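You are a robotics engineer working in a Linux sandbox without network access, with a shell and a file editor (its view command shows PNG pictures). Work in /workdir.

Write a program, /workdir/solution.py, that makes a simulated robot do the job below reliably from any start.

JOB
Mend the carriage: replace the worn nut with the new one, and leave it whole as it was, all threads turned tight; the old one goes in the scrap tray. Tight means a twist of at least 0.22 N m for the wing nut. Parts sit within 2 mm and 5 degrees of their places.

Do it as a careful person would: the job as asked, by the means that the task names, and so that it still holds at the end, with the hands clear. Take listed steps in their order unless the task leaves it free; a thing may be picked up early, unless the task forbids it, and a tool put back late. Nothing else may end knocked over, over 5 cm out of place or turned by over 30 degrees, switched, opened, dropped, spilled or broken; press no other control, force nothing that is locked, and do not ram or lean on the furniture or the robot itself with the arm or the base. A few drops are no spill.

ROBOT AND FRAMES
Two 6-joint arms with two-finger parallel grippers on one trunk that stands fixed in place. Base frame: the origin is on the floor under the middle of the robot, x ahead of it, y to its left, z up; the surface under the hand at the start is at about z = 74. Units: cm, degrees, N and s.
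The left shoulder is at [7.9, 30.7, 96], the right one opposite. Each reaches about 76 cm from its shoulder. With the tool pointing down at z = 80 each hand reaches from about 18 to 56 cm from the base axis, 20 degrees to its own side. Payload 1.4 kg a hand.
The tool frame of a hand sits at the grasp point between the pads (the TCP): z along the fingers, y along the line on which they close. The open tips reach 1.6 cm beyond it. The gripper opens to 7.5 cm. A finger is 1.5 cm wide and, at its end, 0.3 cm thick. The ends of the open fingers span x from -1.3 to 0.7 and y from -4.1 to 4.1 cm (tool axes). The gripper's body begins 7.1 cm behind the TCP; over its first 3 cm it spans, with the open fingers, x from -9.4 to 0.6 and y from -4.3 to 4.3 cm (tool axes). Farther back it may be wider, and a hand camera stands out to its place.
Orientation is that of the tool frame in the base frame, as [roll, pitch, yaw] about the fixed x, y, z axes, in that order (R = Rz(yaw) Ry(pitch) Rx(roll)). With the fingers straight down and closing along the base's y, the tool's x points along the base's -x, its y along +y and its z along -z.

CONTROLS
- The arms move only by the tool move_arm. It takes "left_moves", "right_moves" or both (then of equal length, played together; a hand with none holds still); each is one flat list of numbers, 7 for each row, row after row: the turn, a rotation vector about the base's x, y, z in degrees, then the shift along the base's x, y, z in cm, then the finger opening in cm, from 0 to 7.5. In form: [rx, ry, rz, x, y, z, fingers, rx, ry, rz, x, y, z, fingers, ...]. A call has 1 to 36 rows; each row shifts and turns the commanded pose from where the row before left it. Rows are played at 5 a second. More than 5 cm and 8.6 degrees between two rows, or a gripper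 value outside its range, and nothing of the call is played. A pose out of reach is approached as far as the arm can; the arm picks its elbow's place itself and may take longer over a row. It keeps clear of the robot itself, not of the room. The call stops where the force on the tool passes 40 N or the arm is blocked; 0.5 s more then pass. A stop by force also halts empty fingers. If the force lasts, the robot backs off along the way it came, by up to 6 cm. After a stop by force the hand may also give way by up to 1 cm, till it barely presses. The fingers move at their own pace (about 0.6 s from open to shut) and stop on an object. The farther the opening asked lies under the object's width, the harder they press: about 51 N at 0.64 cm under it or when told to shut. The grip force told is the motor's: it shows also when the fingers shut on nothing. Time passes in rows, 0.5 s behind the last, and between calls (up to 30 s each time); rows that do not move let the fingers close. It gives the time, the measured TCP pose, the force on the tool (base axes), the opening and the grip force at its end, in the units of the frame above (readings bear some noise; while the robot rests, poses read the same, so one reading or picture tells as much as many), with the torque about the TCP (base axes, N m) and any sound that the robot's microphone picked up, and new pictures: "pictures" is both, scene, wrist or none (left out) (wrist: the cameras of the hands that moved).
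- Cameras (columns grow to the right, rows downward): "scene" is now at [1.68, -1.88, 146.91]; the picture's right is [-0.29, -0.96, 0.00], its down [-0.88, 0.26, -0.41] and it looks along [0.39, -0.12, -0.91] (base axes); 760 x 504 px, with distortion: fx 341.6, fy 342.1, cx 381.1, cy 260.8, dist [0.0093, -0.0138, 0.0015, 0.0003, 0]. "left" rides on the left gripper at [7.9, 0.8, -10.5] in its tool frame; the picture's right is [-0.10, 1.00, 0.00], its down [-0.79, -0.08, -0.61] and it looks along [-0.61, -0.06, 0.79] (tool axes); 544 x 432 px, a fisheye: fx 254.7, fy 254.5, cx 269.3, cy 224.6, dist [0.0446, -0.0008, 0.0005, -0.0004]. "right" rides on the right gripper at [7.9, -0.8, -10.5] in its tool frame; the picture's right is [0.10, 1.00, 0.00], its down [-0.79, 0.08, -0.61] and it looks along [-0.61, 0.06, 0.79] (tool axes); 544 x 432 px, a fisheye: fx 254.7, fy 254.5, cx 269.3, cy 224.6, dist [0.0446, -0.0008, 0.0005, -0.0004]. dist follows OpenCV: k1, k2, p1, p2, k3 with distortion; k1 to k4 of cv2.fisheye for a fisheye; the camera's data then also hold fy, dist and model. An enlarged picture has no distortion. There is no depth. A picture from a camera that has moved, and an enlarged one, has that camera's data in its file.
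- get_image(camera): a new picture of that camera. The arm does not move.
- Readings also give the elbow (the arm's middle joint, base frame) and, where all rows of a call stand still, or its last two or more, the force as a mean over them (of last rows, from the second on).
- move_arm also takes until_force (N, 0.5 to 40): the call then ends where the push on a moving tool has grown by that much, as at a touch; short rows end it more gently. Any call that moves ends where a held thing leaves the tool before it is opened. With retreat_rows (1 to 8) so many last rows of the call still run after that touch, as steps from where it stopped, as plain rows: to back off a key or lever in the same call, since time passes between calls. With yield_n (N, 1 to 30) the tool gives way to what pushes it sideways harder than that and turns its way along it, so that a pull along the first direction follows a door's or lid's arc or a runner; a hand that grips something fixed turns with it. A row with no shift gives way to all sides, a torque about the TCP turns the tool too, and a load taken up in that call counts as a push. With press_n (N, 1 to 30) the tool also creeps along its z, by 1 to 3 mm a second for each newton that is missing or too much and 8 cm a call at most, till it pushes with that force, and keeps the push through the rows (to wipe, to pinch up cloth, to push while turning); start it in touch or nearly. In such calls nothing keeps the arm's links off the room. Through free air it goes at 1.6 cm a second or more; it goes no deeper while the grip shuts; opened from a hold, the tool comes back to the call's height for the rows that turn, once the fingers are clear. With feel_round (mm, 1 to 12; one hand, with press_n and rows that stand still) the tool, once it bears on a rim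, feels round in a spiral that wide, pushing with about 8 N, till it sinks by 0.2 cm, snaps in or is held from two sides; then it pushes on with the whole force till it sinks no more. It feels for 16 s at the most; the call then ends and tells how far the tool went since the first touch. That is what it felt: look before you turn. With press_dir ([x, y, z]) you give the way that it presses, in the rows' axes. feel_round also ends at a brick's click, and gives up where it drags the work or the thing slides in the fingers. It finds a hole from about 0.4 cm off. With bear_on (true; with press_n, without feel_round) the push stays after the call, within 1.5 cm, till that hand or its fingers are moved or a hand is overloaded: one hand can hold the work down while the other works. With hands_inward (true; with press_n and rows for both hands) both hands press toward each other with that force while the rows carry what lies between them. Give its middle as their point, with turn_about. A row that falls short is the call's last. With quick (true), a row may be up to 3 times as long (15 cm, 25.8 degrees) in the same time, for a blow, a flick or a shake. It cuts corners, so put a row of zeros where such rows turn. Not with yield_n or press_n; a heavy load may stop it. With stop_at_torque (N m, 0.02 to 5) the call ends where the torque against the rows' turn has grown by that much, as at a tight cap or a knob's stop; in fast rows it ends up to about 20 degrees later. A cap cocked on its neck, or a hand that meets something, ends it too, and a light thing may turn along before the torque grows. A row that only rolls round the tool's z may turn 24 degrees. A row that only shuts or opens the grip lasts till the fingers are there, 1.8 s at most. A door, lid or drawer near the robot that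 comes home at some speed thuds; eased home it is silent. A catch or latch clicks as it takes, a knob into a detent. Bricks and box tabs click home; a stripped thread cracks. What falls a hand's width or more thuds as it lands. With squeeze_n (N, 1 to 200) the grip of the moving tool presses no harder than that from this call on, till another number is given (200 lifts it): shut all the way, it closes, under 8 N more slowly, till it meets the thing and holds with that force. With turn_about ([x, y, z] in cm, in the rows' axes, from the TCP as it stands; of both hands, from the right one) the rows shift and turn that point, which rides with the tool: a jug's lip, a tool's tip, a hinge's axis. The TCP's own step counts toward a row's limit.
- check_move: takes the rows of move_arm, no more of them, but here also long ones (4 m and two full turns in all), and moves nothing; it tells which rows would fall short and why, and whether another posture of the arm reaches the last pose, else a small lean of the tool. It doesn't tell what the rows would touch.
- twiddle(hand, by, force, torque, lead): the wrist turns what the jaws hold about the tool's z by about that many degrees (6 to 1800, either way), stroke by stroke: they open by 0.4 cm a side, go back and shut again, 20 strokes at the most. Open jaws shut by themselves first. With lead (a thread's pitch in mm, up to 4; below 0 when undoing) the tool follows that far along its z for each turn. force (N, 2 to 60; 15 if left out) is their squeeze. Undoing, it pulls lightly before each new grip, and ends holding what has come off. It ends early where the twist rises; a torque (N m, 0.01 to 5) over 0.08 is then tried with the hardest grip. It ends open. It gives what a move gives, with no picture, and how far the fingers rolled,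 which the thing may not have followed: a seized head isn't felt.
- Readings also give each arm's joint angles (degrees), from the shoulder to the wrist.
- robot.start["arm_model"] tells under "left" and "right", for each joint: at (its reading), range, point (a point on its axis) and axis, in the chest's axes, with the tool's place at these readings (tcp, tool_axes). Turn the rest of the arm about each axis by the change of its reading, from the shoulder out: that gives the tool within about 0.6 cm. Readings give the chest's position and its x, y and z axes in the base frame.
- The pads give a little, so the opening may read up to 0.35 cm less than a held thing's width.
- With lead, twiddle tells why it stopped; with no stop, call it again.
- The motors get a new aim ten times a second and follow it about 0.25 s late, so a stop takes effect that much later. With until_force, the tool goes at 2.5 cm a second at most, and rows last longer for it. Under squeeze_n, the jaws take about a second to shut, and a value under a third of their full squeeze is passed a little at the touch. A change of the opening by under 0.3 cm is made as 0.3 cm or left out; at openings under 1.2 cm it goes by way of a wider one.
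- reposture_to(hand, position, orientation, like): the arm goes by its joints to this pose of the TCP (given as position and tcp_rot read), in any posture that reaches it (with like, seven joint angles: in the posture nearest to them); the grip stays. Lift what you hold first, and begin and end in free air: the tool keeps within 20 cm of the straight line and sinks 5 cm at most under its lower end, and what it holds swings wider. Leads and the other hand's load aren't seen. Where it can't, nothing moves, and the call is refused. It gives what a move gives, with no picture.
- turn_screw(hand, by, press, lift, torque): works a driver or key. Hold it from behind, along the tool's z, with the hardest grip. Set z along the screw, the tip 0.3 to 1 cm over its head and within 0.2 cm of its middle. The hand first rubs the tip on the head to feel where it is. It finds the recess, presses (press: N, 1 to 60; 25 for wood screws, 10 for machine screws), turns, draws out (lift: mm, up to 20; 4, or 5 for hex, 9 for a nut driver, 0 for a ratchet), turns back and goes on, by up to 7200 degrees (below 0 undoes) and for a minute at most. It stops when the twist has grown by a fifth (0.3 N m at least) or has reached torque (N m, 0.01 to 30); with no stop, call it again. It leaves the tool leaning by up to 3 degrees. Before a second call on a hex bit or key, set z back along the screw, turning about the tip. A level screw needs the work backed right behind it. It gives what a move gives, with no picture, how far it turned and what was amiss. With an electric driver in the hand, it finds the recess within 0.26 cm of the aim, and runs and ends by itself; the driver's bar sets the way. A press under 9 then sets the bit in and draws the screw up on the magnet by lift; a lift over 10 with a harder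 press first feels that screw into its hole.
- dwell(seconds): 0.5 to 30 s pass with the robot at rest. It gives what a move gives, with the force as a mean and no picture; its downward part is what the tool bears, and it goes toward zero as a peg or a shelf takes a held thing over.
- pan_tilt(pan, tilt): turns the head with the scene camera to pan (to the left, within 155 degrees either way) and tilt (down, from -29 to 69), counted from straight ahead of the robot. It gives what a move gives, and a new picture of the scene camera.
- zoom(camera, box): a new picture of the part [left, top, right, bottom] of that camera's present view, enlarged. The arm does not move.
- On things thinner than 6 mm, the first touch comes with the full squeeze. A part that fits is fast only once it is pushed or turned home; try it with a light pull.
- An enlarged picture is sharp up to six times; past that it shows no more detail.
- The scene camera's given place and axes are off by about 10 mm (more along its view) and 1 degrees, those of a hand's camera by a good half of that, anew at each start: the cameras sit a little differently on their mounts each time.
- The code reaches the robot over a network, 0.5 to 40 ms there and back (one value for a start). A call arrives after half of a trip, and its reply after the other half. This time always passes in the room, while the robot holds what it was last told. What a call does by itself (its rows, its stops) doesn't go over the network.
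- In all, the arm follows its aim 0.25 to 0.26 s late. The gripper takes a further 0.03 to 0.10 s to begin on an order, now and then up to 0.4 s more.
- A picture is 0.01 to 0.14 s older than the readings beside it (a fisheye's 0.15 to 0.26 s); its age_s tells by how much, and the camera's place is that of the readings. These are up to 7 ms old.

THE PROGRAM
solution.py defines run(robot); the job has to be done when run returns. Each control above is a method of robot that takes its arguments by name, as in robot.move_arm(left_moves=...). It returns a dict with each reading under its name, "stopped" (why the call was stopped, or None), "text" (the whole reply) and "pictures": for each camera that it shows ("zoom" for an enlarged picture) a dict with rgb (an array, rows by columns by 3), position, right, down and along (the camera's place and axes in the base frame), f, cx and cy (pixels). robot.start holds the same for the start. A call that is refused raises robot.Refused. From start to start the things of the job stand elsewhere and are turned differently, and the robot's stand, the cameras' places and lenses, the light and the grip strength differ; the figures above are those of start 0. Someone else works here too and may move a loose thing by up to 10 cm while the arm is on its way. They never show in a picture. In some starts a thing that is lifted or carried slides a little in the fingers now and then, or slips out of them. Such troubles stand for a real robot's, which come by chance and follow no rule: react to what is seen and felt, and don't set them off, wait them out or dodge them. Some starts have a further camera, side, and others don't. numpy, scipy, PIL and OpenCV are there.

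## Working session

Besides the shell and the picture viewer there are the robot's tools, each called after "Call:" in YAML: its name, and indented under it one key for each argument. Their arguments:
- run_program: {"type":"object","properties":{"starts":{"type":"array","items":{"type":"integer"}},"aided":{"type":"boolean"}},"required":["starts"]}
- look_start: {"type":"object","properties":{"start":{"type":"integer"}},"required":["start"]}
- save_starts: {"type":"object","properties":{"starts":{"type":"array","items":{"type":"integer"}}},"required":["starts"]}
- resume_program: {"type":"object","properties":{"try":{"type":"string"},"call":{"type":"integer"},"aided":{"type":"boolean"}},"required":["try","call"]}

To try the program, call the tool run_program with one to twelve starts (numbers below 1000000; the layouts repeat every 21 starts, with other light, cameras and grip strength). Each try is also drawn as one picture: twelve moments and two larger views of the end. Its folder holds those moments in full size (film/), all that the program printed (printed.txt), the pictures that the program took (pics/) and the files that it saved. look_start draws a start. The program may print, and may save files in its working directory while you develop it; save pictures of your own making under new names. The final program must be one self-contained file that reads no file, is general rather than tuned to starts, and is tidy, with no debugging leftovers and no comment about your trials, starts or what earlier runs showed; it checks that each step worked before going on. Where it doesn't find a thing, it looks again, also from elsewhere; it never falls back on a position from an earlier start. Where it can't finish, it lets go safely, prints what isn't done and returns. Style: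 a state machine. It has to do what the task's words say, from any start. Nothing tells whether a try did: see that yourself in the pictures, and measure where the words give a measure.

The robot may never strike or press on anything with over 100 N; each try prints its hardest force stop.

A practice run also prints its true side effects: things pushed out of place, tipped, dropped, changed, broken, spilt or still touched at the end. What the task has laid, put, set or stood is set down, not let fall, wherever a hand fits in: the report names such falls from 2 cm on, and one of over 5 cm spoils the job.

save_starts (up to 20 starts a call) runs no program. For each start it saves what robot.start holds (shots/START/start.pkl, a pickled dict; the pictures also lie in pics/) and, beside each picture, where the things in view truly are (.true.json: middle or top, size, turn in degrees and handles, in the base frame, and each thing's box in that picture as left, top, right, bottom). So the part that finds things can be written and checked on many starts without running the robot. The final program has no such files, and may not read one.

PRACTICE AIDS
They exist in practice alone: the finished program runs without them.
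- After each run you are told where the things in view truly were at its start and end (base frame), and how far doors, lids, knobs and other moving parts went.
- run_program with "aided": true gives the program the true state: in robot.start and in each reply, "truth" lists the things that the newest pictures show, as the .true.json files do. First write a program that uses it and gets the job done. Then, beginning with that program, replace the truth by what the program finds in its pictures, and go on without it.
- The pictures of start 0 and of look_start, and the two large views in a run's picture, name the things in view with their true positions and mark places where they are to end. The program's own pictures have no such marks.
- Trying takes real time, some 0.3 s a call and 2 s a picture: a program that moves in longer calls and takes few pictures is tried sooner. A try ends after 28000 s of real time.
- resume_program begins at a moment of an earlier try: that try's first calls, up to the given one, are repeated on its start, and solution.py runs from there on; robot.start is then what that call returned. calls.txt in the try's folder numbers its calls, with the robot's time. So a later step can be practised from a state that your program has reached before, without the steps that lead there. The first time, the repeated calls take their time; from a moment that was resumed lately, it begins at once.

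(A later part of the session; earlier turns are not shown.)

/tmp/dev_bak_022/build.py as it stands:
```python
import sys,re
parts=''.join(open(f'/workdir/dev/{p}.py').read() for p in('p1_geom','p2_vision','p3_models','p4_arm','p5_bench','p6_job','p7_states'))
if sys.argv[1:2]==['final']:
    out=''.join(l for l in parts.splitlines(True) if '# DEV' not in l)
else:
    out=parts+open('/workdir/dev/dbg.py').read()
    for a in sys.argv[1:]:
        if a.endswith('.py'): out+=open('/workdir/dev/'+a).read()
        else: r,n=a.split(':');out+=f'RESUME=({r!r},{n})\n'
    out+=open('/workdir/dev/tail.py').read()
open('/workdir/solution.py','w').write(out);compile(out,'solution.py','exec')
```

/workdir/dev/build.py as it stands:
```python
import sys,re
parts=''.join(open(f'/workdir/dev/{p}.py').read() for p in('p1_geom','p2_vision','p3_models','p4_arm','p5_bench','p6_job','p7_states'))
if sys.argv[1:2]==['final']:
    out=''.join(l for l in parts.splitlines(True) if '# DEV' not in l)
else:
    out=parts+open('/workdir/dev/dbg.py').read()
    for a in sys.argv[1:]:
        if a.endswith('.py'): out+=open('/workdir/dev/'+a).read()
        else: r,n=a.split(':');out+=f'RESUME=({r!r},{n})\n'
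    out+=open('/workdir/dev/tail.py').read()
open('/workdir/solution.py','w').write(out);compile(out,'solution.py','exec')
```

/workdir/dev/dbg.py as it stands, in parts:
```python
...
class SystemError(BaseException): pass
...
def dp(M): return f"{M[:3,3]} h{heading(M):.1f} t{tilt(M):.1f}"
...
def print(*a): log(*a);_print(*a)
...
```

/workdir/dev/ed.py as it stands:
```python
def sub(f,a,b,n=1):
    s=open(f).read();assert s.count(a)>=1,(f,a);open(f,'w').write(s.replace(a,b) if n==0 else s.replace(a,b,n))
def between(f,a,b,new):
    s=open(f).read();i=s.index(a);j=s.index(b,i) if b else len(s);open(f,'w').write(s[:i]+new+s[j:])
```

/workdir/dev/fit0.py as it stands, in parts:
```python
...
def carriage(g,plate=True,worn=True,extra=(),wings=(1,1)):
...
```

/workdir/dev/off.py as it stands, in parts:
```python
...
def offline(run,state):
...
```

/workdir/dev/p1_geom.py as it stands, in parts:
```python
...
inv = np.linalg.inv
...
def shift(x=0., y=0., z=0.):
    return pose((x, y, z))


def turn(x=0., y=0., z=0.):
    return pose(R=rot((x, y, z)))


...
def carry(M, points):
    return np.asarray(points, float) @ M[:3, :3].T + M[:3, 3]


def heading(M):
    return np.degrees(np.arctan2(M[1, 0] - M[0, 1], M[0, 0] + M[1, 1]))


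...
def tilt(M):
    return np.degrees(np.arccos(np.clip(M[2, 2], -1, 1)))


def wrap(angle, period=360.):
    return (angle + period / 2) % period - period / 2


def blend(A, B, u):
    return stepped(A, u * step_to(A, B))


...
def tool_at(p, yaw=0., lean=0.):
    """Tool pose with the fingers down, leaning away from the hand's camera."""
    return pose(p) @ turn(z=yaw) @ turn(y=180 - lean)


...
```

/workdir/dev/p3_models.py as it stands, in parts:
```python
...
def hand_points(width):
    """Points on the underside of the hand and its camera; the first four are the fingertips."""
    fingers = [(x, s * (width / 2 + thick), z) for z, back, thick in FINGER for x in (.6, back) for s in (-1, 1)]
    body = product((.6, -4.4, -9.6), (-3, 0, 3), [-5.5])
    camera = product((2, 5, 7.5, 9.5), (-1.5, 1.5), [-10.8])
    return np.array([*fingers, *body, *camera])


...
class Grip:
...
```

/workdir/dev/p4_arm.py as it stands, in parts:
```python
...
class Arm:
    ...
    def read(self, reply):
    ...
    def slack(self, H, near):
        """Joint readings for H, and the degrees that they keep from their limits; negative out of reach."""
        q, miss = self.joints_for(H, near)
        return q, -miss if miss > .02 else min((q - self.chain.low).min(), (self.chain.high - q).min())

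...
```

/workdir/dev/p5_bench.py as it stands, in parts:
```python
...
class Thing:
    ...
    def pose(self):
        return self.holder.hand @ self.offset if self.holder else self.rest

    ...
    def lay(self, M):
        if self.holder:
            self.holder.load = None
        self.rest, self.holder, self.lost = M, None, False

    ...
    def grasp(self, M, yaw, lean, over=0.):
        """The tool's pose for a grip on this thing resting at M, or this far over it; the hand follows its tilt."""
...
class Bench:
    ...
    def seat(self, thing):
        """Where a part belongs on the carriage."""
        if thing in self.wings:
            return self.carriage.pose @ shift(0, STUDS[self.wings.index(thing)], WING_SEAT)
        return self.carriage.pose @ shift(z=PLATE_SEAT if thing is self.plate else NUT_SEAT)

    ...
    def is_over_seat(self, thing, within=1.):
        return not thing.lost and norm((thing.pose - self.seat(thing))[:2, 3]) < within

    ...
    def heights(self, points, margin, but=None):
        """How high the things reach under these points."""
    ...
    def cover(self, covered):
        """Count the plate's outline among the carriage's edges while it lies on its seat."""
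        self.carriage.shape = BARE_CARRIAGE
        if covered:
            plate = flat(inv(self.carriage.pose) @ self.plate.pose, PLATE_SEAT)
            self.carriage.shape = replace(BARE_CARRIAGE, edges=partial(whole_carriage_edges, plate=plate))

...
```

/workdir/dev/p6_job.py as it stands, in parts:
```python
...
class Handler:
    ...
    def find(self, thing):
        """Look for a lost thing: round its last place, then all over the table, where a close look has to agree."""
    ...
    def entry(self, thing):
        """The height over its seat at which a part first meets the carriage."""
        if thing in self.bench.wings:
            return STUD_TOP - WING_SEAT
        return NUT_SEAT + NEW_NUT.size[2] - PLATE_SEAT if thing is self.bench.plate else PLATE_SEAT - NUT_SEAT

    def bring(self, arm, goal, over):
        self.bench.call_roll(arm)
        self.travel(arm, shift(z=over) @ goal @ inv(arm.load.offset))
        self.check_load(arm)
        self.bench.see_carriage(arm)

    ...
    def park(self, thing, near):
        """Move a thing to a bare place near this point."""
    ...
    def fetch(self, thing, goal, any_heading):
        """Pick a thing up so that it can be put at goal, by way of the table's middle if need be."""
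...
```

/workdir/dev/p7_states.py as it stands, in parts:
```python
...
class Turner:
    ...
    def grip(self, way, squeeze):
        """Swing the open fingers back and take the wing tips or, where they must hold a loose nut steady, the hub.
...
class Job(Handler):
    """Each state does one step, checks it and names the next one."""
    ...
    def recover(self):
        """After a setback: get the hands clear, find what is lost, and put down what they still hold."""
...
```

```bash
cd /workdir/dev; cat p3_models.py; cat p4_arm.py; cat off.py
```

```text
# ---------------------------------------------------------------- shapes

def finger_edges(width):
    """The fingers' outer edges and ends as the hand's camera sees them."""
    edges = []
    for s in (-1, 1):
        for sections in (((1.35, .33), (-.6, .668)), ((-1.2, .792), (-3.5, 1.735))):
            ends = [(.62 - .006 * z, s * (width / 2 + thick), z) for z, thick in sections]
            edges.append(line(*ends[::-s], DARK, 10))
        y = s * (width / 2 + .19)
        edges.append(line((.61, y + .04, 1.6), (.61, y - .04, 1.6), DARK, 3))
    return np.vstack(edges)


FINGER = [(1.6, -.4, .3), (-.85, -2.8, .7), (-3.5, -7, 1.8), (-4.5, -9.4, 4)]  # z, back edge's x, thickness


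def hand_solids(width, grow=.2):
    fingers = [hull([(x, s * (width / 2 + y), z) for z, back, thick in FINGER[i:i + 2]
                     for x in (.65, back) for y in (0, thick)], grow) for s in (-1, 1) for i in range(3)]
    return fingers + [hull(list(product((-9.4, .8), (-8, 8), (-4.5, -12))))]


def hand_points(width):
    """Points on the underside of the hand and its camera; the first four are the fingertips."""
    fingers = [(x, s * (width / 2 + thick), z) for z, back, thick in FINGER for x in (.6, back) for s in (-1, 1)]
    body = product((.6, -4.4, -9.6), (-3, 0, 3), [-5.5])
    camera = product((2, 5, 7.5, 9.5), (-1.5, 1.5), [-10.8])
    return np.array([*fingers, *body, *camera])


@dataclass
class Grip:
    opening: float
    width: float
    middle: tuple            # of the fingertips, in the thing's frame
    yaw: float = None        # None if any will do
    on_flats: bool = True


@dataclass
class Shape:
    """A kind of thing, in a frame on its underside with y along its length."""
    edges: callable          # eye -> edge samples
    solids: list             # prisms that cover it
    size: tuple              # half width, half length, height
    tint: tuple              # range of its blueness, the table's being 1
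    area: float              # of its patch of colour from above
    grips: tuple = (None,)   # the usual one, then spares for a cramped place
    side_grip: Grip = None   # for when it has tumbled
    least: float = .72       # share of its edges that a match must have
    side_edges: callable = None


SINK = .06          # solids end this far under a top, so as not to hide its edges


def block(a, b, r, z0, z1, centre=(0, 0)):
    return prism(rounded(a + .08, b + .08, r, centre=centre), z0, z1 - SINK)


STUDS = (-6.4, 6.4)
PITCH = .125        # of the studs' thread
THREAD = .7         # height over the plate at which a wing nut comes off its thread
PLATE_SEAT, NUT_SEAT, WING_SEAT, STUD_TOP, TRAY_FLOOR = 4., 3.2, 4.8, 5.93, .4

BASE_RIM = rounded(4.99, 10.48, 0, .4)
SCREW_RIMS = np.vstack([circle(.5, (x, y), 12) for x in (-3.895, 3.895) for y in (-9.39, 9.39)])
BOSS_RIM, LOBE_RIM = rounded(2.9, 3.39, .5), rounded(1.59, 7.99, .8)
BODY_RIM = np.r_[BOSS_RIM[(np.abs(BOSS_RIM[:, 0]) > 1.8)], LOBE_RIM[np.abs(LOBE_RIM[:, 1]) > 3.6]]
POCKET_RIM = rounded(2.275, 2.575, 0)
BODY = [block(2.9, 3.4, .5, 1.2, 4), block(1.6, 8, .8, 1.2, 4)] \
    + [block(.4, .4, .4, 4, STUD_TOP, (0, y)) for y in STUDS]
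PLATE_RIM = rounded(2.5, 8, .9)
WING = [(.64, .4), (.82, .38), (1.3, .6), (1.58, .85), (1.795, 1.15), (1.905, 1.8), (1.742, 2.115), (1.55, 2.19),
        (1.098, 2.19), (.642, 1.17)]
WING_SPAN = 3.8
WING_PARTS = [np.array([(x, s * r, z) for r, z in WING for x in (-.19, .19)]) for s in (-1, 1)]
WING_PARTS.append(lathe((.72, 0), (.853, .13), (.853, 1.075)))
WING_HULLS = [hull(part, -.02) for part in WING_PARTS]
FLANGE_RIM = np.array([(2.19 * np.sign(x), y, np.sign(x), 0) if abs(x) > 2.19 else (x, y, nx, ny)
                       for x, y, nx, ny in circle(2.485, count=60)])
BARREL = lathe((1.8, .8), (1.8, 3.88), (1.65, 4))
BARREL_HULL = [hull(BARREL, -.02)]
NUT_PARTS = [BARREL, slab(FLANGE_RIM, 0, .8)]
NUT_HULLS = [hull(part, -.02) for part in NUT_PARTS]
FITTED_PARTS = [block(1.8, 1.8, 1.8, 4, 7.2), block(2.55, 8, .9, 4, 4.8)] \
    + [block(.9, 1.9, .9, 4.8, 7, (0, y)) for y in STUDS]
TRAY_CORNERS = slab(rounded(6, 6.5, 1), 0, 2.8)


def bare_carriage_edges(eye):
    edges = np.r_[rim(BASE_RIM[~facing(BASE_RIM, eye)], 1.16, NOT_BLUE), rim(SCREW_RIMS, 1.25, DARK),
                  rim(BODY_RIM, 3.98, LIGHT), rim(POCKET_RIM, 3.98, DARK)]
    return unhidden(edges, eye, BODY)


def whole_carriage_edges(eye, plate=shift(z=PLATE_SEAT)):
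    outline = plate_edges(eye)
    outline[:, :3] = carry(plate, outline[:, :3])
    return unhidden(np.r_[bare_carriage_edges(eye), outline], eye, FITTED_PARTS)


def plate_edges(eye):
    return rim(PLATE_RIM, .755, WARM)


def wing_nut_edges(eye):
    side, top, bore = circle(.845, count=40), circle(.765, count=40), circle(.43)
    rings = [rim(side[facing(side, eye)], 1.07, LIGHT), rim(top[facing(top, eye)], 1.15, ANY),
             rim(circle(.515, count=40), 1.15, ANY), rim(bore[~facing(bore, eye)], 1.07, DARK)]
    return unhidden(np.vstack([silhouette(part, eye, ANY, .12) for part in WING_PARTS] + rings), eye, WING_HULLS)


def ring_edges(z):
    return np.r_[rim(circle(1.66), z + 4.01, RED), rim(circle(1.14), z + 4.01, -RED)]


def barrel_edges(eye):
    edges = silhouette(BARREL, eye, ANY, .25)
    return edges[edges[:, 2] > 1.2]


def tumbled_nut_edges(eye):
    bores = [rim(circle(1.), z, ANY) for z in (0, 4)]
    return unhidden(np.vstack([silhouette(part, eye, ANY, .25) for part in NUT_PARTS] + bores), eye, NUT_HULLS)


def shows_top(eye):
    return eye[2] > 4 + .15 * norm(eye[:2])


def worn_nut_edges(eye):
    if not shows_top(eye):
        return tumbled_nut_edges(eye)
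    sides = barrel_edges(eye)
    return np.r_[sides[sides[:, 2] < 3.8], ring_edges(0)]


def new_nut_edges(eye):
    if not shows_top(eye):
        return tumbled_nut_edges(eye)
    top, bore, near = circle(1.8, count=40), circle(1.), facing(FLANGE_RIM, eye)
    flange = np.r_[rim(FLANGE_RIM[near], .8, BRIGHT_RED), rim(FLANGE_RIM[~near], .8, WARM)]
    return np.r_[barrel_edges(eye), unhidden(flange, eye, BARREL_HULL),
                 rim(top[facing(top, eye)], 3.88, ANY), rim(bore[~facing(bore, eye)], 3.85, ANY)]


def tray_edges(eye):
    return silhouette(TRAY_CORNERS, eye, WARM, .4)


ORANGE, BROWN, GREY = (-np.inf, -.6), (-np.inf, -.3), (-.8, .65)
NUT_SOLIDS = [block(2.2, 2.5, 2, 0, .8), block(1.8, 1.8, 1.8, .8, 4)]
TRAY_SOLIDS = [block(6, 6.5, 0, 0, TRAY_FLOOR)] + [block(.15, 6.5, 0, 0, 2.8, (x, 0)) for x in (-5.85, 5.85)] \
    + [block(6, .15, 0, 0, 2.8, (0, y)) for y in (-6.35, 6.35)]
WHOLE_CARRIAGE = Shape(whole_carriage_edges, BODY + [block(5, 10.5, 0, 0, 1.2)], (5, 10.5, 6), ORANGE, 85)
BARE_CARRIAGE = Shape(bare_carriage_edges, WHOLE_CARRIAGE.solids, (5, 10.5, 6), GREY, 210)
PLATE_GRIPS = [Grip(6.6, 5., (0, 0, .2), 90.)] + [Grip(7.5, 6.3, (0, y, .2), 0.) for y in (-4.85, 4.85)]
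PLATE = Shape(plate_edges, [block(2.5, 8, .9, 0, .8)], (2.5, 8, .8), ORANGE, 70, PLATE_GRIPS)
WING_GRIPS = [Grip(5.4, 1.7, (0, 0, .3), 90., False), Grip(5.4, WING_SPAN, (0, 0, 1.1), 0.),
              *(Grip(3., 1.7, (0, 0, .3), yaw, False) for yaw in (90., 55., 125.))]
WING_NUT = Shape(wing_nut_edges, [block(.85, .85, .85, 0, 1.1), block(.2, 1.9, .2, .4, 2.2)], (.85, 1.9, 2.2),
                 GREY, 4, WING_GRIPS, Grip(5.4, WING_SPAN, (0, 0, 1.6), 0.), .6)
WORN_NUT = Shape(worn_nut_edges, NUT_SOLIDS, (2.5, 2.5, 4), BROWN, 24,
                 [Grip(5.2, 3.6, (0, 0, 1.8))], Grip(6.4, 3.6, (0, 0, 2.8)), side_edges=tumbled_nut_edges)
NEW_NUT = replace(WORN_NUT, edges=new_nut_edges, tint=ORANGE)
TRAY = Shape(tray_edges, TRAY_SOLIDS, (6, 6.5, 2.8), ORANGE, 170)


# ---------------------------------------------------------------- one arm

class Setback(Exception):
    """A step did not work as it should."""


class Arm:
    """An arm, its camera, and a Kalman filter for how far the true hand is from the read one.

    The filter's state is: joint offsets, joint play, a twist of the base and a twist of the tool.
    """
    SPREAD = np.r_[1.5, 2, 2.5, 2.5, 2.5, 3, .25, .4, .5, .5, .5, .4, .3, .3, 4, 4, 4, 1, .6, .6, .6, .15, .1, .2]
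    FRICTION = np.array([1.5, 1.5, 1.5, .25, .25, 0])

    def __init__(self, robot, side):
        start = robot.start
        self.robot, self.side = robot, side
        self.sign = 1 if side == 'left' else -1
        self.chain = Chain(start['arm_model'][side], np.array(start['chest position']))
        self.state = np.zeros(24)
        self.cov = np.diag(self.SPREAD ** 2)
        self.q = self.chain.home
        self.read(start)
        self.aim, self.opening = self.reading, min(self.width, 7.5)
        picture = start['pictures'][side]
        self.lens = View(picture)
        axes = rot(rotvec(np.c_[picture['right'], picture['down'], picture['along']]))
        self.mount = inv(self.reading) @ pose(picture['position'], axes)
        self.mount_doubt = spread(.7, .7, .7, .8, .8, .8)
        self.load, self.withdrawn, self.swinging, self.sightings, self.calibrations = None, False, False, 0, 0

    def read(self, reply):
        key = self.side + '_'
        roll, pitch, yaw = reply[key + 'tcp_rot']
        self.reading = pose(reply[key + 'position']) @ turn(z=yaw) @ turn(y=pitch) @ turn(x=roll)
        q = self.chain.inverse(self.reading, np.array(reply[key + 'joint angles'])[Chain.MOVING])[0]
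        kept = np.exp(-np.abs(q - self.q).max() / 60)
        fade = np.r_[np.ones(6), np.full(6, kept), np.ones(12)]
        self.state = self.state * fade
        self.cov = self.cov * np.outer(fade, fade) + np.diag((1 - fade ** 2) * self.SPREAD ** 2)
        self.q, self.width, self.torque = q, reply[key + 'grip_width'], np.array(reply[key + 'torque'])
        self.hand = self.predict(self.state)
        self.reply = reply  # DEV

    def predict(self, x):
        return twist(x[12:18]) @ self.chain.forward(self.q + x[:6] + x[6:12])[0] @ twist(x[18:])

    @property
    def camera(self):
        return self.hand @ self.mount

    @property
    def holds(self):
        return self.load is not None and abs(self.width - self.load.gap) < .7

    def learn(self, known, match, loose=False):
        """Take in a sighting of a thing at a known pose; of a loose thing, only its height and tilt count."""
        free = 100. if loose else 0.
        noise = inv(match.information + 1e-3 * np.eye(6)) + spread(.1, .1, .1, .01, .01, .01)
        noise += spread(loose * .5, loose * .5, free, free, free, loose * .08)

        def error(x):
            return untwist(inv(match.M) @ inv(self.predict(x) @ self.mount) @ known)

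        x = self.state
        for _ in range(2):
            e = error(x)
            J = np.stack([error(x + 1e-2 * d) - e for d in np.eye(24)], 1) * 1e2
            gain = self.cov @ J.T @ inv(J @ self.cov @ J.T + noise)
            x = self.state - gain @ (e + J @ (self.state - x))
        self.state, self.cov = x, self.cov - gain @ J @ self.cov
        self.hand = self.predict(x)
        self.sightings += not loose

    def joints_for(self, H, near):
        x = self.state
        return self.chain.inverse(inv(twist(x[12:18])) @ H @ inv(twist(x[18:])), near, x[:6] + x[6:12])

    def slack(self, H, near):
        """Joint readings for H, and the degrees that they keep from their limits; negative out of reach."""
        q, miss = self.joints_for(H, near)
        return q, -miss if miss > .02 else min((q - self.chain.low).min(), (self.chain.high - q).min())

    def send(self, rows, **options):
        moves = [float(v) for row in rows for v in row]
        reply = self.robot.move_arm(**{self.side + '_moves': moves}, pictures='none', **options)
        self.read(reply)
        for row in rows:
            self.aim = stepped(self.aim, row[:6])
        self.opening, self.withdrawn, self.swinging = rows[-1][6], False, True
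        if reply['stopped'] or 'out of reach' in reply['text']:
            self.aim = self.reading
            if reply['stopped'] or np.array(rows)[:, :6].any():
                raise Setback(f"the {self.side} arm was stopped: {reply['stopped'] or 'out of reach'}")

    @property
    def lag(self):
        """How far friction and load keep the hand from its commanded pose."""
        return step_to(self.aim, self.reading)

    @property
    def lasting_lag(self):
        """The part of the lag that is too large to be friction, and so will stay during a longer move."""
        return self.lag - np.clip(self.lag, -self.FRICTION, self.FRICTION)

    def follow(self, poses, lag, opening=None, step=4.8, swing=8.4, bend=np.inf, **options):
        """Move through true poses, allowing for this lag, with limits on each row's shift, turn and elbow bend."""
        opening = self.opening if opening is None else opening
        rows, q, at = [], self.q, self.aim
        for H in poses:
            elbow, q = q[2], self.joints_for(H, q)[0]
            goal = self.chain.forward(self.chain.inverse(stepped(self.chain.forward(q)[0], -lag), q)[0])[0]
            change = step_to(at, goal)
            count = int(max(norm(change[:3]) / swing, norm(change[3:]) / step, abs(q[2] - elbow) / bend)) + 1
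            rows += [np.r_[change / count, opening]] * count
            at = goal
        for i in range(0, len(rows), 36):
            self.send(rows[i:i + 36], **options)

    def glide(self, goal):
        """A short move that starts and ends gently, so that the soft arm does not swing."""
        count = 4 + int(1.3 * norm(self.miss(goal)[3:]))
        eased = np.sin(np.linspace(0, np.pi / 2, count + 1)[1:]) ** 2
        self.follow([blend(self.hand, goal, u) for u in eased], self.lag)

    def nudge(self, *changes):
        """One small turn and shift of the commanded pose for each row."""
        self.follow([stepped(self.hand, change) for change in np.cumsum(changes, axis=0)], self.lag)

    def lift(self, height):
        self.glide(shift(z=height) @ self.hand)

    def grip(self, opening, **options):
        self.send([np.r_[np.zeros(6), opening]], **options)

    def miss(self, H):
        return step_to(self.hand, H)

    def settle(self, H, across=.1, up=.12, tries=6):
        """Work the joints' friction out of the hand's pose."""
        lag = self.lag
        for _ in range(tries):
            miss = self.miss(H)
            if norm(miss[3:5]) < across and abs(miss[5]) < up and norm(miss[:3]) < 8 * across:
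                return
            if max(norm(miss[3:]), norm((self.lag - lag)[3:])) > 2.2:
                self.follow([self.hand], lag, step=.5)
                raise Setback(f'the {self.side} hand is held off its way')
            self.nudge(*[np.clip(miss * [.7, .7, .7, .8, .8, 1], -1, 1) / 4] * 4)

    def creep(self, H, step, give):
        """Go straight up or down to H, steering against drift, until the hand is held back by `give` cm."""
        way, steered, held = np.sign(self.miss(H)[5]), np.zeros(5), 0.
        for _ in range(40):
            miss = self.miss(H)
            if way * miss[5] < .05 or held > give:
                return
            steer = np.clip(steered + np.clip(.6 * miss[:5], -step, step), -.7 * give, .7 * give) - steered
            stride = np.clip(way * miss[5], step / 2, step)
            self.nudge(*[np.r_[steer, way * stride] / 3] * 3)
            steered, held = steered + steer, max(0, held + stride - 2 * way * (miss[5] - self.miss(H)[5]))

    def ease_off(self, lag):
        """Take back a downward push until only this much of it is left."""
        if self.lag[5] > lag + .2:
            self.nudge(*[np.r_[np.zeros(5), self.lag[5] - lag] / 4] * 4)

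    def steady(self):
        """Pictures are older than readings, so the arm has to have been at rest for a moment."""
        if self.swinging:
            self.read(self.robot.dwell(seconds=.5))
            self.swinging = False

    def zoom(self, points, margin=15):
        """An enlarged picture of the given true points."""
        self.steady()
        uv = self.lens.project(carry(inv(self.camera), points))
        low, high = np.clip([uv.min(0) - margin, uv.max(0) + margin], 0, self.lens.size)
        half = np.clip((high - low).max() / 2, 50, 170)
        middle = np.clip((low + high) / 2, half, self.lens.size - half)
        box = [int(v) for v in np.r_[middle - half, middle + half]]
        return View(self.robot.zoom(camera=self.side, box=box)['pictures']['zoom'])

    def look(self):
        self.steady()
        return View(self.robot.get_image(camera=self.side)['pictures'][self.side])

    def calibrate(self):
        """Find where the camera truly sits from its picture of the fingers."""
        edges = finger_edges(self.width)
        view, guess = self.zoom(carry(self.hand, edges[:, :3]), 35), inv(self.mount)
        for start in scan(view, [guess], lattice(.15, 1.5, 1.5, 2.4), lambda eye: edges, 4):
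            match = fit(view, guess, lambda eye: edges, self.mount_doubt, (8, 5, 3, 3), start=start)
            if match.share > .7:
                self.mount, self.mount_doubt = inv(match.M), inv(inv(self.mount_doubt) + match.information)
                self.calibrations += 1
exec(open('lib.py').read())
def offline(run,state):
    global RESUME
    d=glob.glob('/workdir/runs/'+run)[0]
    fs=sorted(glob.glob(d+'/state_*.pkl'),key=lambda f:int(f.split('_')[-1][:-4]))
    D=next(D for D in (pickle.load(open(f,'rb')) for f in fs) if D['state']==state)
    class R: pass
    r=R();r.start=D['start'];r.D=D
    job=Job(r);DR[0]=r;RESUME=1;dresume(job,None);DR[0]=None;RESUME=None
    return job
def lying(p,head,tip=98.,h=2.15,half=2.,roll=0.):
    return pose((p[0],p[1],TABLE+h))@turn(z=head)@turn(y=tip)@turn(z=roll)@shift(z=-half)
```

```bash
cd /workdir/dev; python3 build.py >/dev/null; cat > t42.py <<'E'
exec(open('off.py').read())
for run,p,h,t in (('064_start305',(-.29,.09,6.59),1.4,-39.9),('064_start308',(-1.14,-.21,6.42),5.3,-60),('064_start318',(-1.18,.14,6.28),-1.7,-60),('064_start309',(-1.18,.14,6.28),-1.7,-60),('064_start318',(1.18,.14,6.28),-1.7,60)):
  job=offline(run,'scrap_worn_nut');b=job.bench;C=b.carriage.pose
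  b.worn.lay(b.tray.pose@shift(z=.4));b.new.lay(b.seat(b.new));b.cover(False)
  w=b.plate;w.lay(C@shift(*p)@turn(z=h)@turn(y=t));print(run,C[:3,3].round(1),round(heading(C)),w.pose[:3,2].round(2))
  for g in [b.plate.shape.grips[0],Grip(6.6,5.,(0,4.2,.2),90.),Grip(6.6,5.,(0,-4.2,.2),90.)]:
    w.grip=g
    for arm in job.arms:
        out=[]
        for lean in (0,12,24,36,48):
            yaw=wrap(heading(w.pose)+g.yaw,180)
            H=w.grasp(w.pose,yaw,lean)
            X=carry(H,hand_points(g.opening))
            room=X[:,2]-b.heights(X,.8,w)
            q=arm.chain.home
            for u in np.linspace(0,1,6):
                q,s=arm.slack(blend(tool_at(H[:3,3],yaw,lean),H,u),q)
            out.append(f'{lean}: tips {room[:4].min():.1f} rest {room[4:].min():.1f} tipin {(X[:4,2]-b.heights(X[:4],.2,w)).min():.1f} slack {s:.0f}')
        print('  ',g.middle,arm.side,' | '.join(out))
E
python3 t42.py
```

```text
064_start305 [52.3 17.5 74. ] 0 [-0.64 -0.02  0.77]
   (0, 0, 0.2) left 0: tips 0.4 rest 4.0 tipin 0.4 slack 51 | 12: tips 0.4 rest 3.9 tipin 3.2 slack 46 | 24: tips 0.4 rest 3.8 tipin 3.2 slack 42 | 36: tips 0.4 rest 3.6 tipin 2.3 slack 39 | 48: tips 0.4 rest 4.2 tipin 2.4 slack 35
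   (0, 0, 0.2) right 0: tips 0.4 rest 4.0 tipin 0.4 slack -5 | 12: tips 0.4 rest 3.9 tipin 3.2 slack -6 | 24: tips 0.4 rest 3.8 tipin 3.2 slack -20 | 36: tips 0.4 rest 3.6 tipin 2.3 slack -21 | 48: tips 0.4 rest 4.2 tipin 2.4 slack -22
   (0, 4.2, 0.2) left 0: tips 0.4 rest 4.0 tipin 3.2 slack 46 | 12: tips 0.6 rest 4.5 tipin 3.2 slack 42 | 24: tips 0.7 rest 4.7 tipin 3.2 slack 37 | 36: tips 3.2 rest 4.5 tipin 3.2 slack 33 | 48: tips 3.2 rest 3.0 tipin 3.2 slack 28
   (0, 4.2, 0.2) right 0: tips 0.4 rest 4.0 tipin 3.2 slack -5 | 12: tips 0.6 rest 4.5 tipin 3.2 slack -7 | 24: tips 0.7 rest 4.7 tipin 3.2 slack -22 | 36: tips 3.2 rest 4.5 tipin 3.2 slack -23 | 48: tips 3.2 rest 3.0 tipin 3.2 slack -24
   (0, -4.2, 0.2) left 0: tips 0.4 rest 4.9 tipin 3.2 slack 55 | 12: tips 0.4 rest 4.8 tipin 3.2 slack 50 | 24: tips 0.4 rest 4.7 tipin 3.2 slack 47 | 36: tips 0.4 rest 3.6 tipin 3.2 slack 43 | 48: tips 0.4 rest 3.4 tipin 3.2 slack 41
   (0, -4.2, 0.2) right 0: tips 0.4 rest 4.9 tipin 3.2 slack -4 | 12: tips 0.4 rest 4.8 tipin 3.2 slack -6 | 24: tips 0.4 rest 4.7 tipin 3.2 slack -8 | 36: tips 0.4 rest 3.6 tipin 3.2 slack -18 | 48: tips 0.4 rest 3.4 tipin 3.2 slack -19
064_start308 [48.6  2.6 74. ] 3 [-0.86 -0.13  0.5 ]
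   (0, 0, 0.2) left 0: tips -0.6 rest 3.1 tipin -0.6 slack 41 | 12: tips -0.6 rest 3.1 tipin -0.6 slack 52 | 24: tips -0.6 rest 2.8 tipin -0.6 slack 40 | 36: tips -0.6 rest 2.7 tipin -0.6 slack 28 | 48: tips -0.6 rest 2.2 tipin -0.6 slack 18
   (0, 0, 0.2) right 0: tips -0.6 rest 3.1 tipin -0.6 slack 2 | 12: tips -0.6 rest 3.1 tipin -0.6 slack -1 | 24: tips -0.6 rest 2.8 tipin -0.6 slack -4 | 36: tips -0.6 rest 2.7 tipin -0.6 slack -6 | 48: tips -0.6 rest 2.2 tipin -0.6 slack -8
   (0, 4.2, 0.2) left 0: tips -0.6 rest 1.0 tipin 2.2 slack 43 | 12: tips -0.5 rest 3.1 tipin 2.2 slack 47 | 24: tips 2.2 rest 0.8 tipin 2.2 slack 34 | 36: tips 2.2 rest 1.6 tipin 2.2 slack 23 | 48: tips 2.2 rest 2.2 tipin 2.2 slack 14
   (0, 4.2, 0.2) right 0: tips -0.6 rest 1.0 tipin 2.2 slack -0 | 12: tips -0.5 rest 3.1 tipin 2.2 slack -2 | 24: tips 2.2 rest 0.8 tipin 2.2 slack -5 | 36: tips 2.2 rest 1.6 tipin 2.2 slack -7 | 48: tips 2.2 rest 2.2 tipin 2.2 slack -9
   (0, -4.2, 0.2) left 0: tips -0.6 rest 3.1 tipin 2.2 slack 39 | 12: tips -0.6 rest 3.1 tipin 2.2 slack 50 | 24: tips -0.6 rest 3.0 tipin 2.2 slack 47 | 36: tips -0.6 rest 2.7 tipin 2.2 slack 34 | 48: tips -0.6 rest 2.2 tipin 2.2 slack 23
   (0, -4.2, 0.2) right 0: tips -0.6 rest 3.1 tipin 2.2 slack 6 | 12: tips -0.6 rest 3.1 tipin 2.2 slack -0 | 24: tips -0.6 rest 3.0 tipin 2.2 slack -3 | 36: tips -0.6 rest 2.7 tipin 2.2 slack -5 | 48: tips -0.6 rest 2.2 tipin 2.2 slack -7
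064_start318 [48.2 -3.5 74. ] 0 [-0.87  0.03  0.5 ]
   (0, 0, 0.2) left 0: tips -0.7 rest 2.9 tipin -0.7 slack 1 | 12: tips -0.7 rest 2.9 tipin -0.7 slack -2 | 24: tips -0.7 rest 2.8 tipin -0.7 slack -4 | 36: tips -0.7 rest 2.5 tipin -0.7 slack -7 | 48: tips -0.7 rest 2.1 tipin -0.7 slack -9
   (0, 0, 0.2) right 0: tips -0.7 rest 2.9 tipin -0.7 slack 46 | 12: tips -0.7 rest 2.9 tipin -0.7 slack 46 | 24: tips -0.7 rest 2.8 tipin -0.7 slack 33 | 36: tips -0.7 rest 2.5 tipin -0.7 slack 22 | 48: tips -0.7 rest 2.1 tipin -0.7 slack 14
   (0, 4.2, 0.2) left 0: tips -0.7 rest 2.9 tipin 2.1 slack 5 | 12: tips -0.7 rest 2.9 tipin 2.1 slack -1 | 24: tips -0.7 rest 2.8 tipin 2.1 slack -3 | 36: tips -0.7 rest 2.5 tipin 2.1 slack -6 | 48: tips -0.7 rest 2.1 tipin 2.1 slack -8
   (0, 4.2, 0.2) right 0: tips -0.7 rest 2.9 tipin 2.1 slack 43 | 12: tips -0.7 rest 2.9 tipin 2.1 slack 53 | 24: tips -0.7 rest 2.8 tipin 2.1 slack 39 | 36: tips -0.7 rest 2.5 tipin 2.1 slack 27 | 48: tips -0.7 rest 2.1 tipin 2.1 slack 18
   (0, -4.2, 0.2) left 0: tips -0.7 rest 2.9 tipin 2.1 slack -1 | 12: tips -0.6 rest 2.9 tipin 2.1 slack -3 | 24: tips -0.5 rest 2.8 tipin 2.1 slack -5 | 36: tips 2.1 rest 2.5 tipin 2.1 slack -7 | 48: tips 2.1 rest 2.1 tipin 2.1 slack -10
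   (0, -4.2, 0.2) right 0: tips -0.7 rest 2.9 tipin 2.1 slack 48 | 12: tips -0.6 rest 2.9 tipin 2.1 slack 39 | 24: tips -0.5 rest 2.8 tipin 2.1 slack 27 | 36: tips 2.1 rest 2.5 tipin 2.1 slack 17 | 48: tips 2.1 rest 2.1 tipin 2.1 slack 11
064_start309 [53.8  7.  74. ] -2 [-0.86  0.06  0.5 ]
   (0, 0, 0.2) left 0: tips -0.7 rest 2.9 tipin -0.7 slack 15 | 12: tips -0.7 rest 2.9 tipin -0.7 slack 9 | 24: tips -0.7 rest 2.8 tipin -0.7 slack -0 | 36: tips -0.7 rest 2.5 tipin -0.7 slack -3 | 48: tips -0.7 rest 2.1 tipin -0.7 slack -5
   (0, 0, 0.2) right 0: tips -0.7 rest 2.9 tipin -0.7 slack 43 | 12: tips -0.7 rest 2.9 tipin -0.7 slack 55 | 24: tips -0.7 rest 2.8 tipin -0.7 slack 52 | 36: tips -0.7 rest 2.5 tipin -0.7 slack 41 | 48: tips -0.7 rest 2.1 tipin -0.7 slack 32
   (0, 4.2, 0.2) left 0: tips -0.7 rest 2.9 tipin 2.1 slack 19 | 12: tips -0.7 rest 2.9 tipin 2.1 slack 13 | 24: tips -0.7 rest 2.8 tipin 2.1 slack 4 | 36: tips -0.7 rest 2.5 tipin 2.1 slack -2 | 48: tips -0.7 rest 2.1 tipin 2.1 slack -4
   (0, 4.2, 0.2) right 0: tips -0.7 rest 2.9 tipin 2.1 slack 29 | 12: tips -0.7 rest 2.9 tipin 2.1 slack 51 | 24: tips -0.7 rest 2.8 tipin 2.1 slack 59 | 36: tips -0.7 rest 2.5 tipin 2.1 slack 46 | 48: tips -0.7 rest 2.1 tipin 2.1 slack 37
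   (0, -4.2, 0.2) left 0: tips -0.7 rest 2.9 tipin 2.1 slack 12 | 12: tips -0.6 rest 0.8 tipin 2.1 slack 4 | 24: tips -0.5 rest 0.6 tipin 2.1 slack -1 | 36: tips 2.1 rest 1.4 tipin 2.1 slack -4 | 48: tips 2.1 rest 2.1 tipin 2.1 slack -6
   (0, -4.2, 0.2) right 0: tips -0.7 rest 2.9 tipin 2.1 slack 45 | 12: tips -0.6 rest 0.8 tipin 2.1 slack 57 | 24: tips -0.5 rest 0.6 tipin 2.1 slack 46 | 36: tips 2.1 rest 1.4 tipin 2.1 slack 36 | 48: tips 2.1 rest 2.1 tipin 2.1 slack 28
064_start318 [48.2 -3.5 74. ] 0 [ 0.87 -0.03  0.5 ]
   (0, 0, 0.2) left 0: tips -0.7 rest -2.4 tipin -0.7 slack -15 | 12: tips -0.7 rest -2.0 tipin -0.7 slack -17 | 24: tips -0.7 rest -3.3 tipin -0.7 slack -19 | 36: tips -0.7 rest -7.5 tipin -0.7 slack -20 | 48: tips -0.7 rest -10.6 tipin -0.7 slack -21
   (0, 0, 0.2) right 0: tips -0.7 rest -2.4 tipin -0.7 slack -15 | 12: tips -0.7 rest -2.0 tipin -0.7 slack -13 | 24: tips -0.7 rest -3.3 tipin -0.7 slack -11 | 36: tips -0.7 rest -7.5 tipin -0.7 slack -9 | 48: tips -0.7 rest -10.6 tipin -0.7 slack -6
   (0, 4.2, 0.2) left 0: tips -0.7 rest -2.4 tipin 2.1 slack -15 | 12: tips -0.7 rest -0.2 tipin 2.1 slack -17 | 24: tips -0.7 rest 0.1 tipin 2.1 slack -18 | 36: tips -0.7 rest -4.1 tipin 2.1 slack -19 | 48: tips -0.7 rest -6.5 tipin 2.1 slack -20
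   (0, 4.2, 0.2) right 0: tips -0.7 rest -2.4 tipin 2.1 slack -16 | 12: tips -0.7 rest -0.2 tipin 2.1 slack -14 | 24: tips -0.7 rest 0.1 tipin 2.1 slack -12 | 36: tips -0.7 rest -4.1 tipin 2.1 slack -9 | 48: tips -0.7 rest -6.5 tipin 2.1 slack -6
   (0, -4.2, 0.2) left 0: tips -0.7 rest -4.4 tipin 2.1 slack -15 | 12: tips -0.6 rest -3.1 tipin 2.1 slack -17 | 24: tips -0.5 rest -6.1 tipin 2.1 slack -20 | 36: tips -0.4 rest -10.3 tipin 2.1 slack -21 | 48: tips 2.1 rest -12.7 tipin 2.1 slack -22
   (0, -4.2, 0.2) right 0: tips -0.7 rest -4.4 tipin 2.1 slack -15 | 12: tips -0.6 rest -3.1 tipin 2.1 slack -13 | 24: tips -0.5 rest -6.1 tipin 2.1 slack -11 | 36: tips -0.4 rest -10.3 tipin 2.1 slack -9 | 48: tips 2.1 rest -12.7 tipin 2.1 slack -6
```

```bash
cd /workdir/dev; mkdir -p bak/065 && cp p*.py bak/065/; cat > q26.py <<'E'
from ed import *
sub('p3_models.py','''PLATE_GRIPS = [Grip(6.6, 5., (0, 0, .2), 90.)] + [Grip(7.5, 6.3, (0, y, .2), 0.) for y in (-4.85, 4.85)]
''','''PLATE_GRIPS = [Grip(6.6, 5., (0, 0, .2), 90.), *(Grip(7.5, 6.3, (0, y, .2), 0.) for y in (-4.85, 4.85)),
               *(Grip(6.6, 5., (0, y, .2), 90.) for y in (-4.7, 4.7))]
''')
E
cat ed.py; python3 q26.py; cat > x13.py <<'E'

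def hangs(job,count,rng):
    b=job.bench;thing=b.plate
    for k in range(count):
        try:
            if b.is_over_seat(thing) or tilt(thing.pose)>3: job.park(thing,np.array([37.,b.carriage.pose[1,3]]))
            plan=job.fetch(thing,b.seat(thing),False);arm=plan.arm
            dx=rng.uniform(.5,2.6)*(1 if rng.random()<.25 else -1);dy=rng.uniform(-.6,.6)
            job.bring(arm,shift(dx,dy)@plan.goal,job.entry(thing)+1.5)
            arm.grip(min(arm.width+1.4,7.5))
            n=DR[0].n;C=b.carriage.pose;at=dp(inv(C)@thing.pose)
            thing.lay(thing.pose);thing.lost=True
            first=[];find=job.find
            def noting(t):
                find(t)
                if t is thing: first.append(dp(inv(C)@t.pose))
            job.find=noting
            for attempt in range(4):
                try: job.recover();ok=True;break
                except Setback as e: print('  setback in recover',e,DR[0].n);ok=False
            del job.find
            print('OK  ' if ok else 'FAIL',thing.name,f'{n}..{DR[0].n}','from',at,'|',' > '.join(first))
            if not ok:
                raise SystemError('stop')
        except Setback as e:
            print('  setback',e,DR[0].n)
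            for _ in range(4):
                try: job.recover();break
                except Setback as e: print('  setback in recover',e,DR[0].n)
def _hanging(job):
    hangs(job,6,np.random.default_rng(int(time.time()*1000)%100000))
    raise SystemError('stop')
Job.put_on_plate=_hanging
E
cat x2.py; cat tail.py; python3 build.py x2.py x13.py; python3 t39.py
```

```text
def sub(f,a,b,n=1):
    s=open(f).read();assert s.count(a)>=1,(f,a);open(f,'w').write(s.replace(a,b) if n==0 else s.replace(a,b,n))
def between(f,a,b,new):
    s=open(f).read();i=s.index(a);j=s.index(b,i) if b else len(s);open(f,'w').write(s[:i]+new+s[j:])
MAXSET[0]=4


_run=run
def run(robot):
    r=DR[0]=Rec(robot)
    if RESUME:
        r.D=pickle.load(open(f'/workdir/runs/{RESUME[0]}/state_{RESUME[1]}.pkl','rb'));r.start=r.D['start'];r.base=RESUME[1]
    try: _run(r)
    except SystemError: print('STOPPED')
    except Exception: print(traceback.format_exc()[-900:])
    finally: r.save()
064_start305 [-0.64 -0.02  0.77]
   (0, 0, 0.2) left [1.9, 2.4, 2.9, 3.5, 4.0, 4.5, 5.0, 0.9, 1.9, 2.4, 2.9, 3.4]
   (0, 0, 0.2) right [100.0, 5.2, 3.0, 3.3, 3.7, 4.2, 4.7, 100.0, 100.0, 100.0, 100.0, 100.0]
   (0, -4.85, 0.2) left [100.0, 100.0, 100.0, 100.0, 100.0, 100.0, 100.0, 100.0, 100.0, 100.0, 27.6, 100.0]
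   (0, -4.85, 0.2) right [100.0, 100.0, 100.0, 100.0, 100.0, 100.0, 100.0, 100.0, 100.0, 100.0, 100.0, 100.0]
   (0, 4.85, 0.2) left [100.0, 100.0, 100.0, 100.0, 100.0, 100.0, 100.0, 100.0, 75.2, 75.3, 75.4, 75.6]
   (0, 4.85, 0.2) right [100.0, 100.0, 100.0, 100.0, 100.0, 100.0, 100.0, 100.0, 100.0, 100.0, 100.0, 100.0]
   (0, -4.7, 0.2) left [1.9, 2.4, 2.9, 3.4, 3.9, 4.4, 5.0, 0.9, 1.9, 2.4, 2.9, 3.5]
   (0, -4.7, 0.2) right [2.0, 2.3, 2.7, 3.2, 3.6, 4.1, 4.6, 100.0, 100.0, 100.0, 100.0, 100.0]
   (0, 4.7, 0.2) left [2.0, 2.5, 3.0, 3.5, 4.0, 4.6, 5.1, 0.9, 1.9, 2.4, 2.9, 3.5]
   (0, 4.7, 0.2) right [100.0, 100.0, 100.0, 28.7, 4.1, 4.3, 4.8, 100.0, 100.0, 100.0, 100.0, 100.0]
064_start308 [-0.86 -0.13  0.5 ]
   (0, 0, 0.2) left [100.0, 100.0, 100.0, 100.0, 100.0, 100.0, 100.0, 100.0, 100.0, 100.0, 100.0, 100.0]
   (0, 0, 0.2) right [100.0, 100.0, 100.0, 100.0, 100.0, 100.0, 100.0, 100.0, 100.0, 100.0, 100.0, 100.0]
   (0, -4.85, 0.2) left [100.0, 100.0, 100.0, 100.0, 100.0, 100.0, 100.0, 100.0, 100.0, 100.0, 100.0, 14.2]
   (0, -4.85, 0.2) right [100.0, 100.0, 100.0, 100.0, 100.0, 100.0, 100.0, 100.0, 100.0, 100.0, 100.0, 13.9]
   (0, 4.85, 0.2) left [100.0, 100.0, 100.0, 100.0, 100.0, 100.0, 100.0, 100.0, 100.0, 100.0, 100.0, 3.8]
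   (0, 4.85, 0.2) right [100.0, 100.0, 100.0, 100.0, 100.0, 100.0, 100.0, 100.0, 100.0, 100.0, 100.0, 3.8]
   (0, -4.7, 0.2) left [12.2, 2.2, 2.7, 3.2, 3.8, 4.4, 5.2, 100.0, 89.5, 18.9, 17.2, 100.0]
   (0, -4.7, 0.2) right [2.2, 2.4, 3.0, 3.6, 4.1, 4.7, 5.5, 100.0, 89.6, 13.4, 14.4, 89.8]
   (0, 4.7, 0.2) left [89.5, 100.0, 100.0, 100.0, 14.3, 4.8, 5.8, 89.4, 2.1, 3.2, 100.0, 100.0]
   (0, 4.7, 0.2) right [1.8, 2.3, 2.9, 3.4, 4.0, 4.6, 5.4, 0.9, 2.1, 5.7, 100.0, 100.0]
064_start318 [-0.87  0.03  0.5 ]
   (0, 0, 0.2) left [100.0, 100.0, 100.0, 100.0, 100.0, 100.0, 100.0, 100.0, 100.0, 100.0, 100.0, 100.0]
   (0, 0, 0.2) right [100.0, 100.0, 100.0, 100.0, 100.0, 100.0, 100.0, 100.0, 100.0, 100.0, 100.0, 100.0]
   (0, -4.85, 0.2) left [100.0, 100.0, 100.0, 100.0, 100.0, 100.0, 100.0, 100.0, 100.0, 100.0, 100.0, 100.0]
   (0, -4.85, 0.2) right [100.0, 100.0, 100.0, 100.0, 100.0, 100.0, 100.0, 100.0, 100.0, 100.0, 100.0, 100.0]
   (0, 4.85, 0.2) left [100.0, 100.0, 100.0, 100.0, 100.0, 100.0, 100.0, 100.0, 100.0, 100.0, 100.0, 26.1]
   (0, 4.85, 0.2) right [100.0, 100.0, 100.0, 100.0, 100.0, 100.0, 100.0, 100.0, 100.0, 100.0, 100.0, 26.1]
   (0, -4.7, 0.2) left [1.8, 2.3, 2.9, 3.4, 4.0, 4.7, 5.4, 0.9, 2.1, 5.9, 100.0, 100.0]
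   (0, -4.7, 0.2) right [1.9, 2.5, 3.1, 3.6, 4.4, 5.4, 27.5, 0.9, 2.4, 3.4, 26.9, 100.0]
   (0, 4.7, 0.2) left [1.7, 2.3, 2.8, 3.4, 4.0, 4.8, 5.6, 0.8, 2.1, 4.5, 26.2, 100.0]
   (0, 4.7, 0.2) right [1.7, 2.3, 2.8, 3.4, 4.0, 4.7, 5.6, 0.8, 2.3, 3.3, 27.1, 100.0]
064_start309 [-0.86  0.06  0.5 ]
   (0, 0, 0.2) left [100.0, 100.0, 100.0, 100.0, 100.0, 100.0, 100.0, 100.0, 100.0, 100.0, 100.0, 100.0]
   (0, 0, 0.2) right [100.0, 100.0, 100.0, 100.0, 100.0, 100.0, 100.0, 100.0, 100.0, 100.0, 100.0, 100.0]
   (0, -4.85, 0.2) left [100.0, 100.0, 100.0, 100.0, 100.0, 100.0, 100.0, 100.0, 100.0, 100.0, 100.0, 100.0]
   (0, -4.85, 0.2) right [100.0, 100.0, 100.0, 100.0, 100.0, 100.0, 100.0, 100.0, 100.0, 100.0, 100.0, 100.0]
   (0, 4.85, 0.2) left [100.0, 100.0, 100.0, 100.0, 100.0, 100.0, 100.0, 100.0, 100.0, 100.0, 100.0, 100.0]
   (0, 4.85, 0.2) right [100.0, 100.0, 100.0, 100.0, 100.0, 100.0, 100.0, 100.0, 100.0, 100.0, 100.0, 100.0]
   (0, -4.7, 0.2) left [2.2, 2.7, 3.3, 3.8, 4.4, 5.1, 5.7, 1.2, 2.4, 46.9, 47.3, 100.0]
   (0, -4.7, 0.2) right [100.0, 100.0, 100.0, 56.9, 56.8, 57.1, 5.2, 1.0, 2.6, 46.5, 100.0, 100.0]
   (0, 4.7, 0.2) left [1.9, 2.5, 3.0, 3.6, 4.2, 4.8, 5.5, 1.2, 2.6, 56.5, 56.8, 100.0]
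   (0, 4.7, 0.2) right [1.9, 2.4, 2.9, 3.2, 3.7, 4.4, 5.1, 1.2, 100.0, 58.6, 58.1, 100.0]
064_start311 [-0.87 -0.    0.5 ]
   (0, 0, 0.2) left [100.0, 100.0, 100.0, 100.0, 100.0, 100.0, 100.0, 100.0, 100.0, 100.0, 100.0, 100.0]
   (0, 0, 0.2) right [100.0, 100.0, 100.0, 100.0, 100.0, 100.0, 100.0, 100.0, 100.0, 100.0, 100.0, 100.0]
   (0, -4.85, 0.2) left [100.0, 100.0, 100.0, 100.0, 100.0, 100.0, 100.0, 100.0, 100.0, 100.0, 100.0, 100.0]
   (0, -4.85, 0.2) right [100.0, 100.0, 100.0, 100.0, 100.0, 100.0, 100.0, 100.0, 100.0, 100.0, 100.0, 100.0]
   (0, 4.85, 0.2) left [100.0, 100.0, 100.0, 100.0, 100.0, 100.0, 100.0, 100.0, 100.0, 100.0, 100.0, 100.0]
   (0, 4.85, 0.2) right [100.0, 100.0, 100.0, 100.0, 100.0, 100.0, 100.0, 100.0, 100.0, 100.0, 100.0, 100.0]
   (0, -4.7, 0.2) left [2.5, 3.0, 3.0, 3.5, 4.1, 4.7, 5.5, 5.6, 7.5, 8.0, 96.0, 96.0]
   (0, -4.7, 0.2) right [100.0, 95.9, 96.0, 3.2, 3.7, 4.4, 5.1, 100.0, 6.9, 100.0, 96.0, 100.0]
   (0, 4.7, 0.2) left [2.9, 3.7, 3.1, 3.6, 4.1, 4.7, 100.0, 1.7, 2.2, 3.3, 96.0, 100.0]
   (0, 4.7, 0.2) right [2.0, 2.3, 2.7, 3.2, 3.7, 4.3, 5.0, 100.0, 96.0, 96.0, 100.0, 100.0]
064_start318 [ 0.87 -0.03  0.5 ]
   (0, 0, 0.2) left [100.0, 100.0, 100.0, 100.0, 100.0, 100.0, 100.0, 100.0, 100.0, 100.0, 100.0, 100.0]
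   (0, 0, 0.2) right [100.0, 100.0, 100.0, 100.0, 100.0, 100.0, 100.0, 100.0, 100.0, 100.0, 100.0, 100.0]
   (0, -4.85, 0.2) left [100.0, 100.0, 100.0, 100.0, 100.0, 100.0, 100.0, 100.0, 100.0, 100.0, 100.0, 100.0]
   (0, -4.85, 0.2) right [100.0, 100.0, 100.0, 100.0, 100.0, 100.0, 100.0, 100.0, 100.0, 100.0, 100.0, 100.0]
   (0, 4.85, 0.2) left [100.0, 100.0, 100.0, 100.0, 100.0, 100.0, 100.0, 100.0, 100.0, 100.0, 100.0, 100.0]
   (0, 4.85, 0.2) right [100.0, 100.0, 100.0, 100.0, 100.0, 100.0, 100.0, 100.0, 100.0, 100.0, 100.0, 100.0]
   (0, -4.7, 0.2) left [100.0, 100.0, 100.0, 100.0, 100.0, 100.0, 100.0, 100.0, 100.0, 100.0, 100.0, 100.0]
   (0, -4.7, 0.2) right [100.0, 100.0, 100.0, 100.0, 100.0, 100.0, 100.0, 100.0, 100.0, 100.0, 100.0, 100.0]
   (0, 4.7, 0.2) left [100.0, 100.0, 100.0, 100.0, 100.0, 100.0, 100.0, 100.0, 100.0, 100.0, 100.0, 100.0]
   (0, 4.7, 0.2) right [100.0, 100.0, 100.0, 100.0, 100.0, 100.0, 100.0, 100.0, 100.0, 100.0, 100.0, 100.0]
```

```bash
cd /workdir/dev; cat > q27.py <<'E'
from ed import *
between('p3_models.py','PLATE_GRIPS = ','PLATE = Shape','''PLATE_GRIPS = [Grip(6.6, 5., (0, y, .2), 90.) for y in (0, -4.7, 4.7)] \\
    + [Grip(7.5, 6.3, (0, y, .2), 0.) for y in (-4.85, 4.85)]
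''')
E
python3 q27.py; python3 build.py x2.py x13.py
```

```text
(no output)
```

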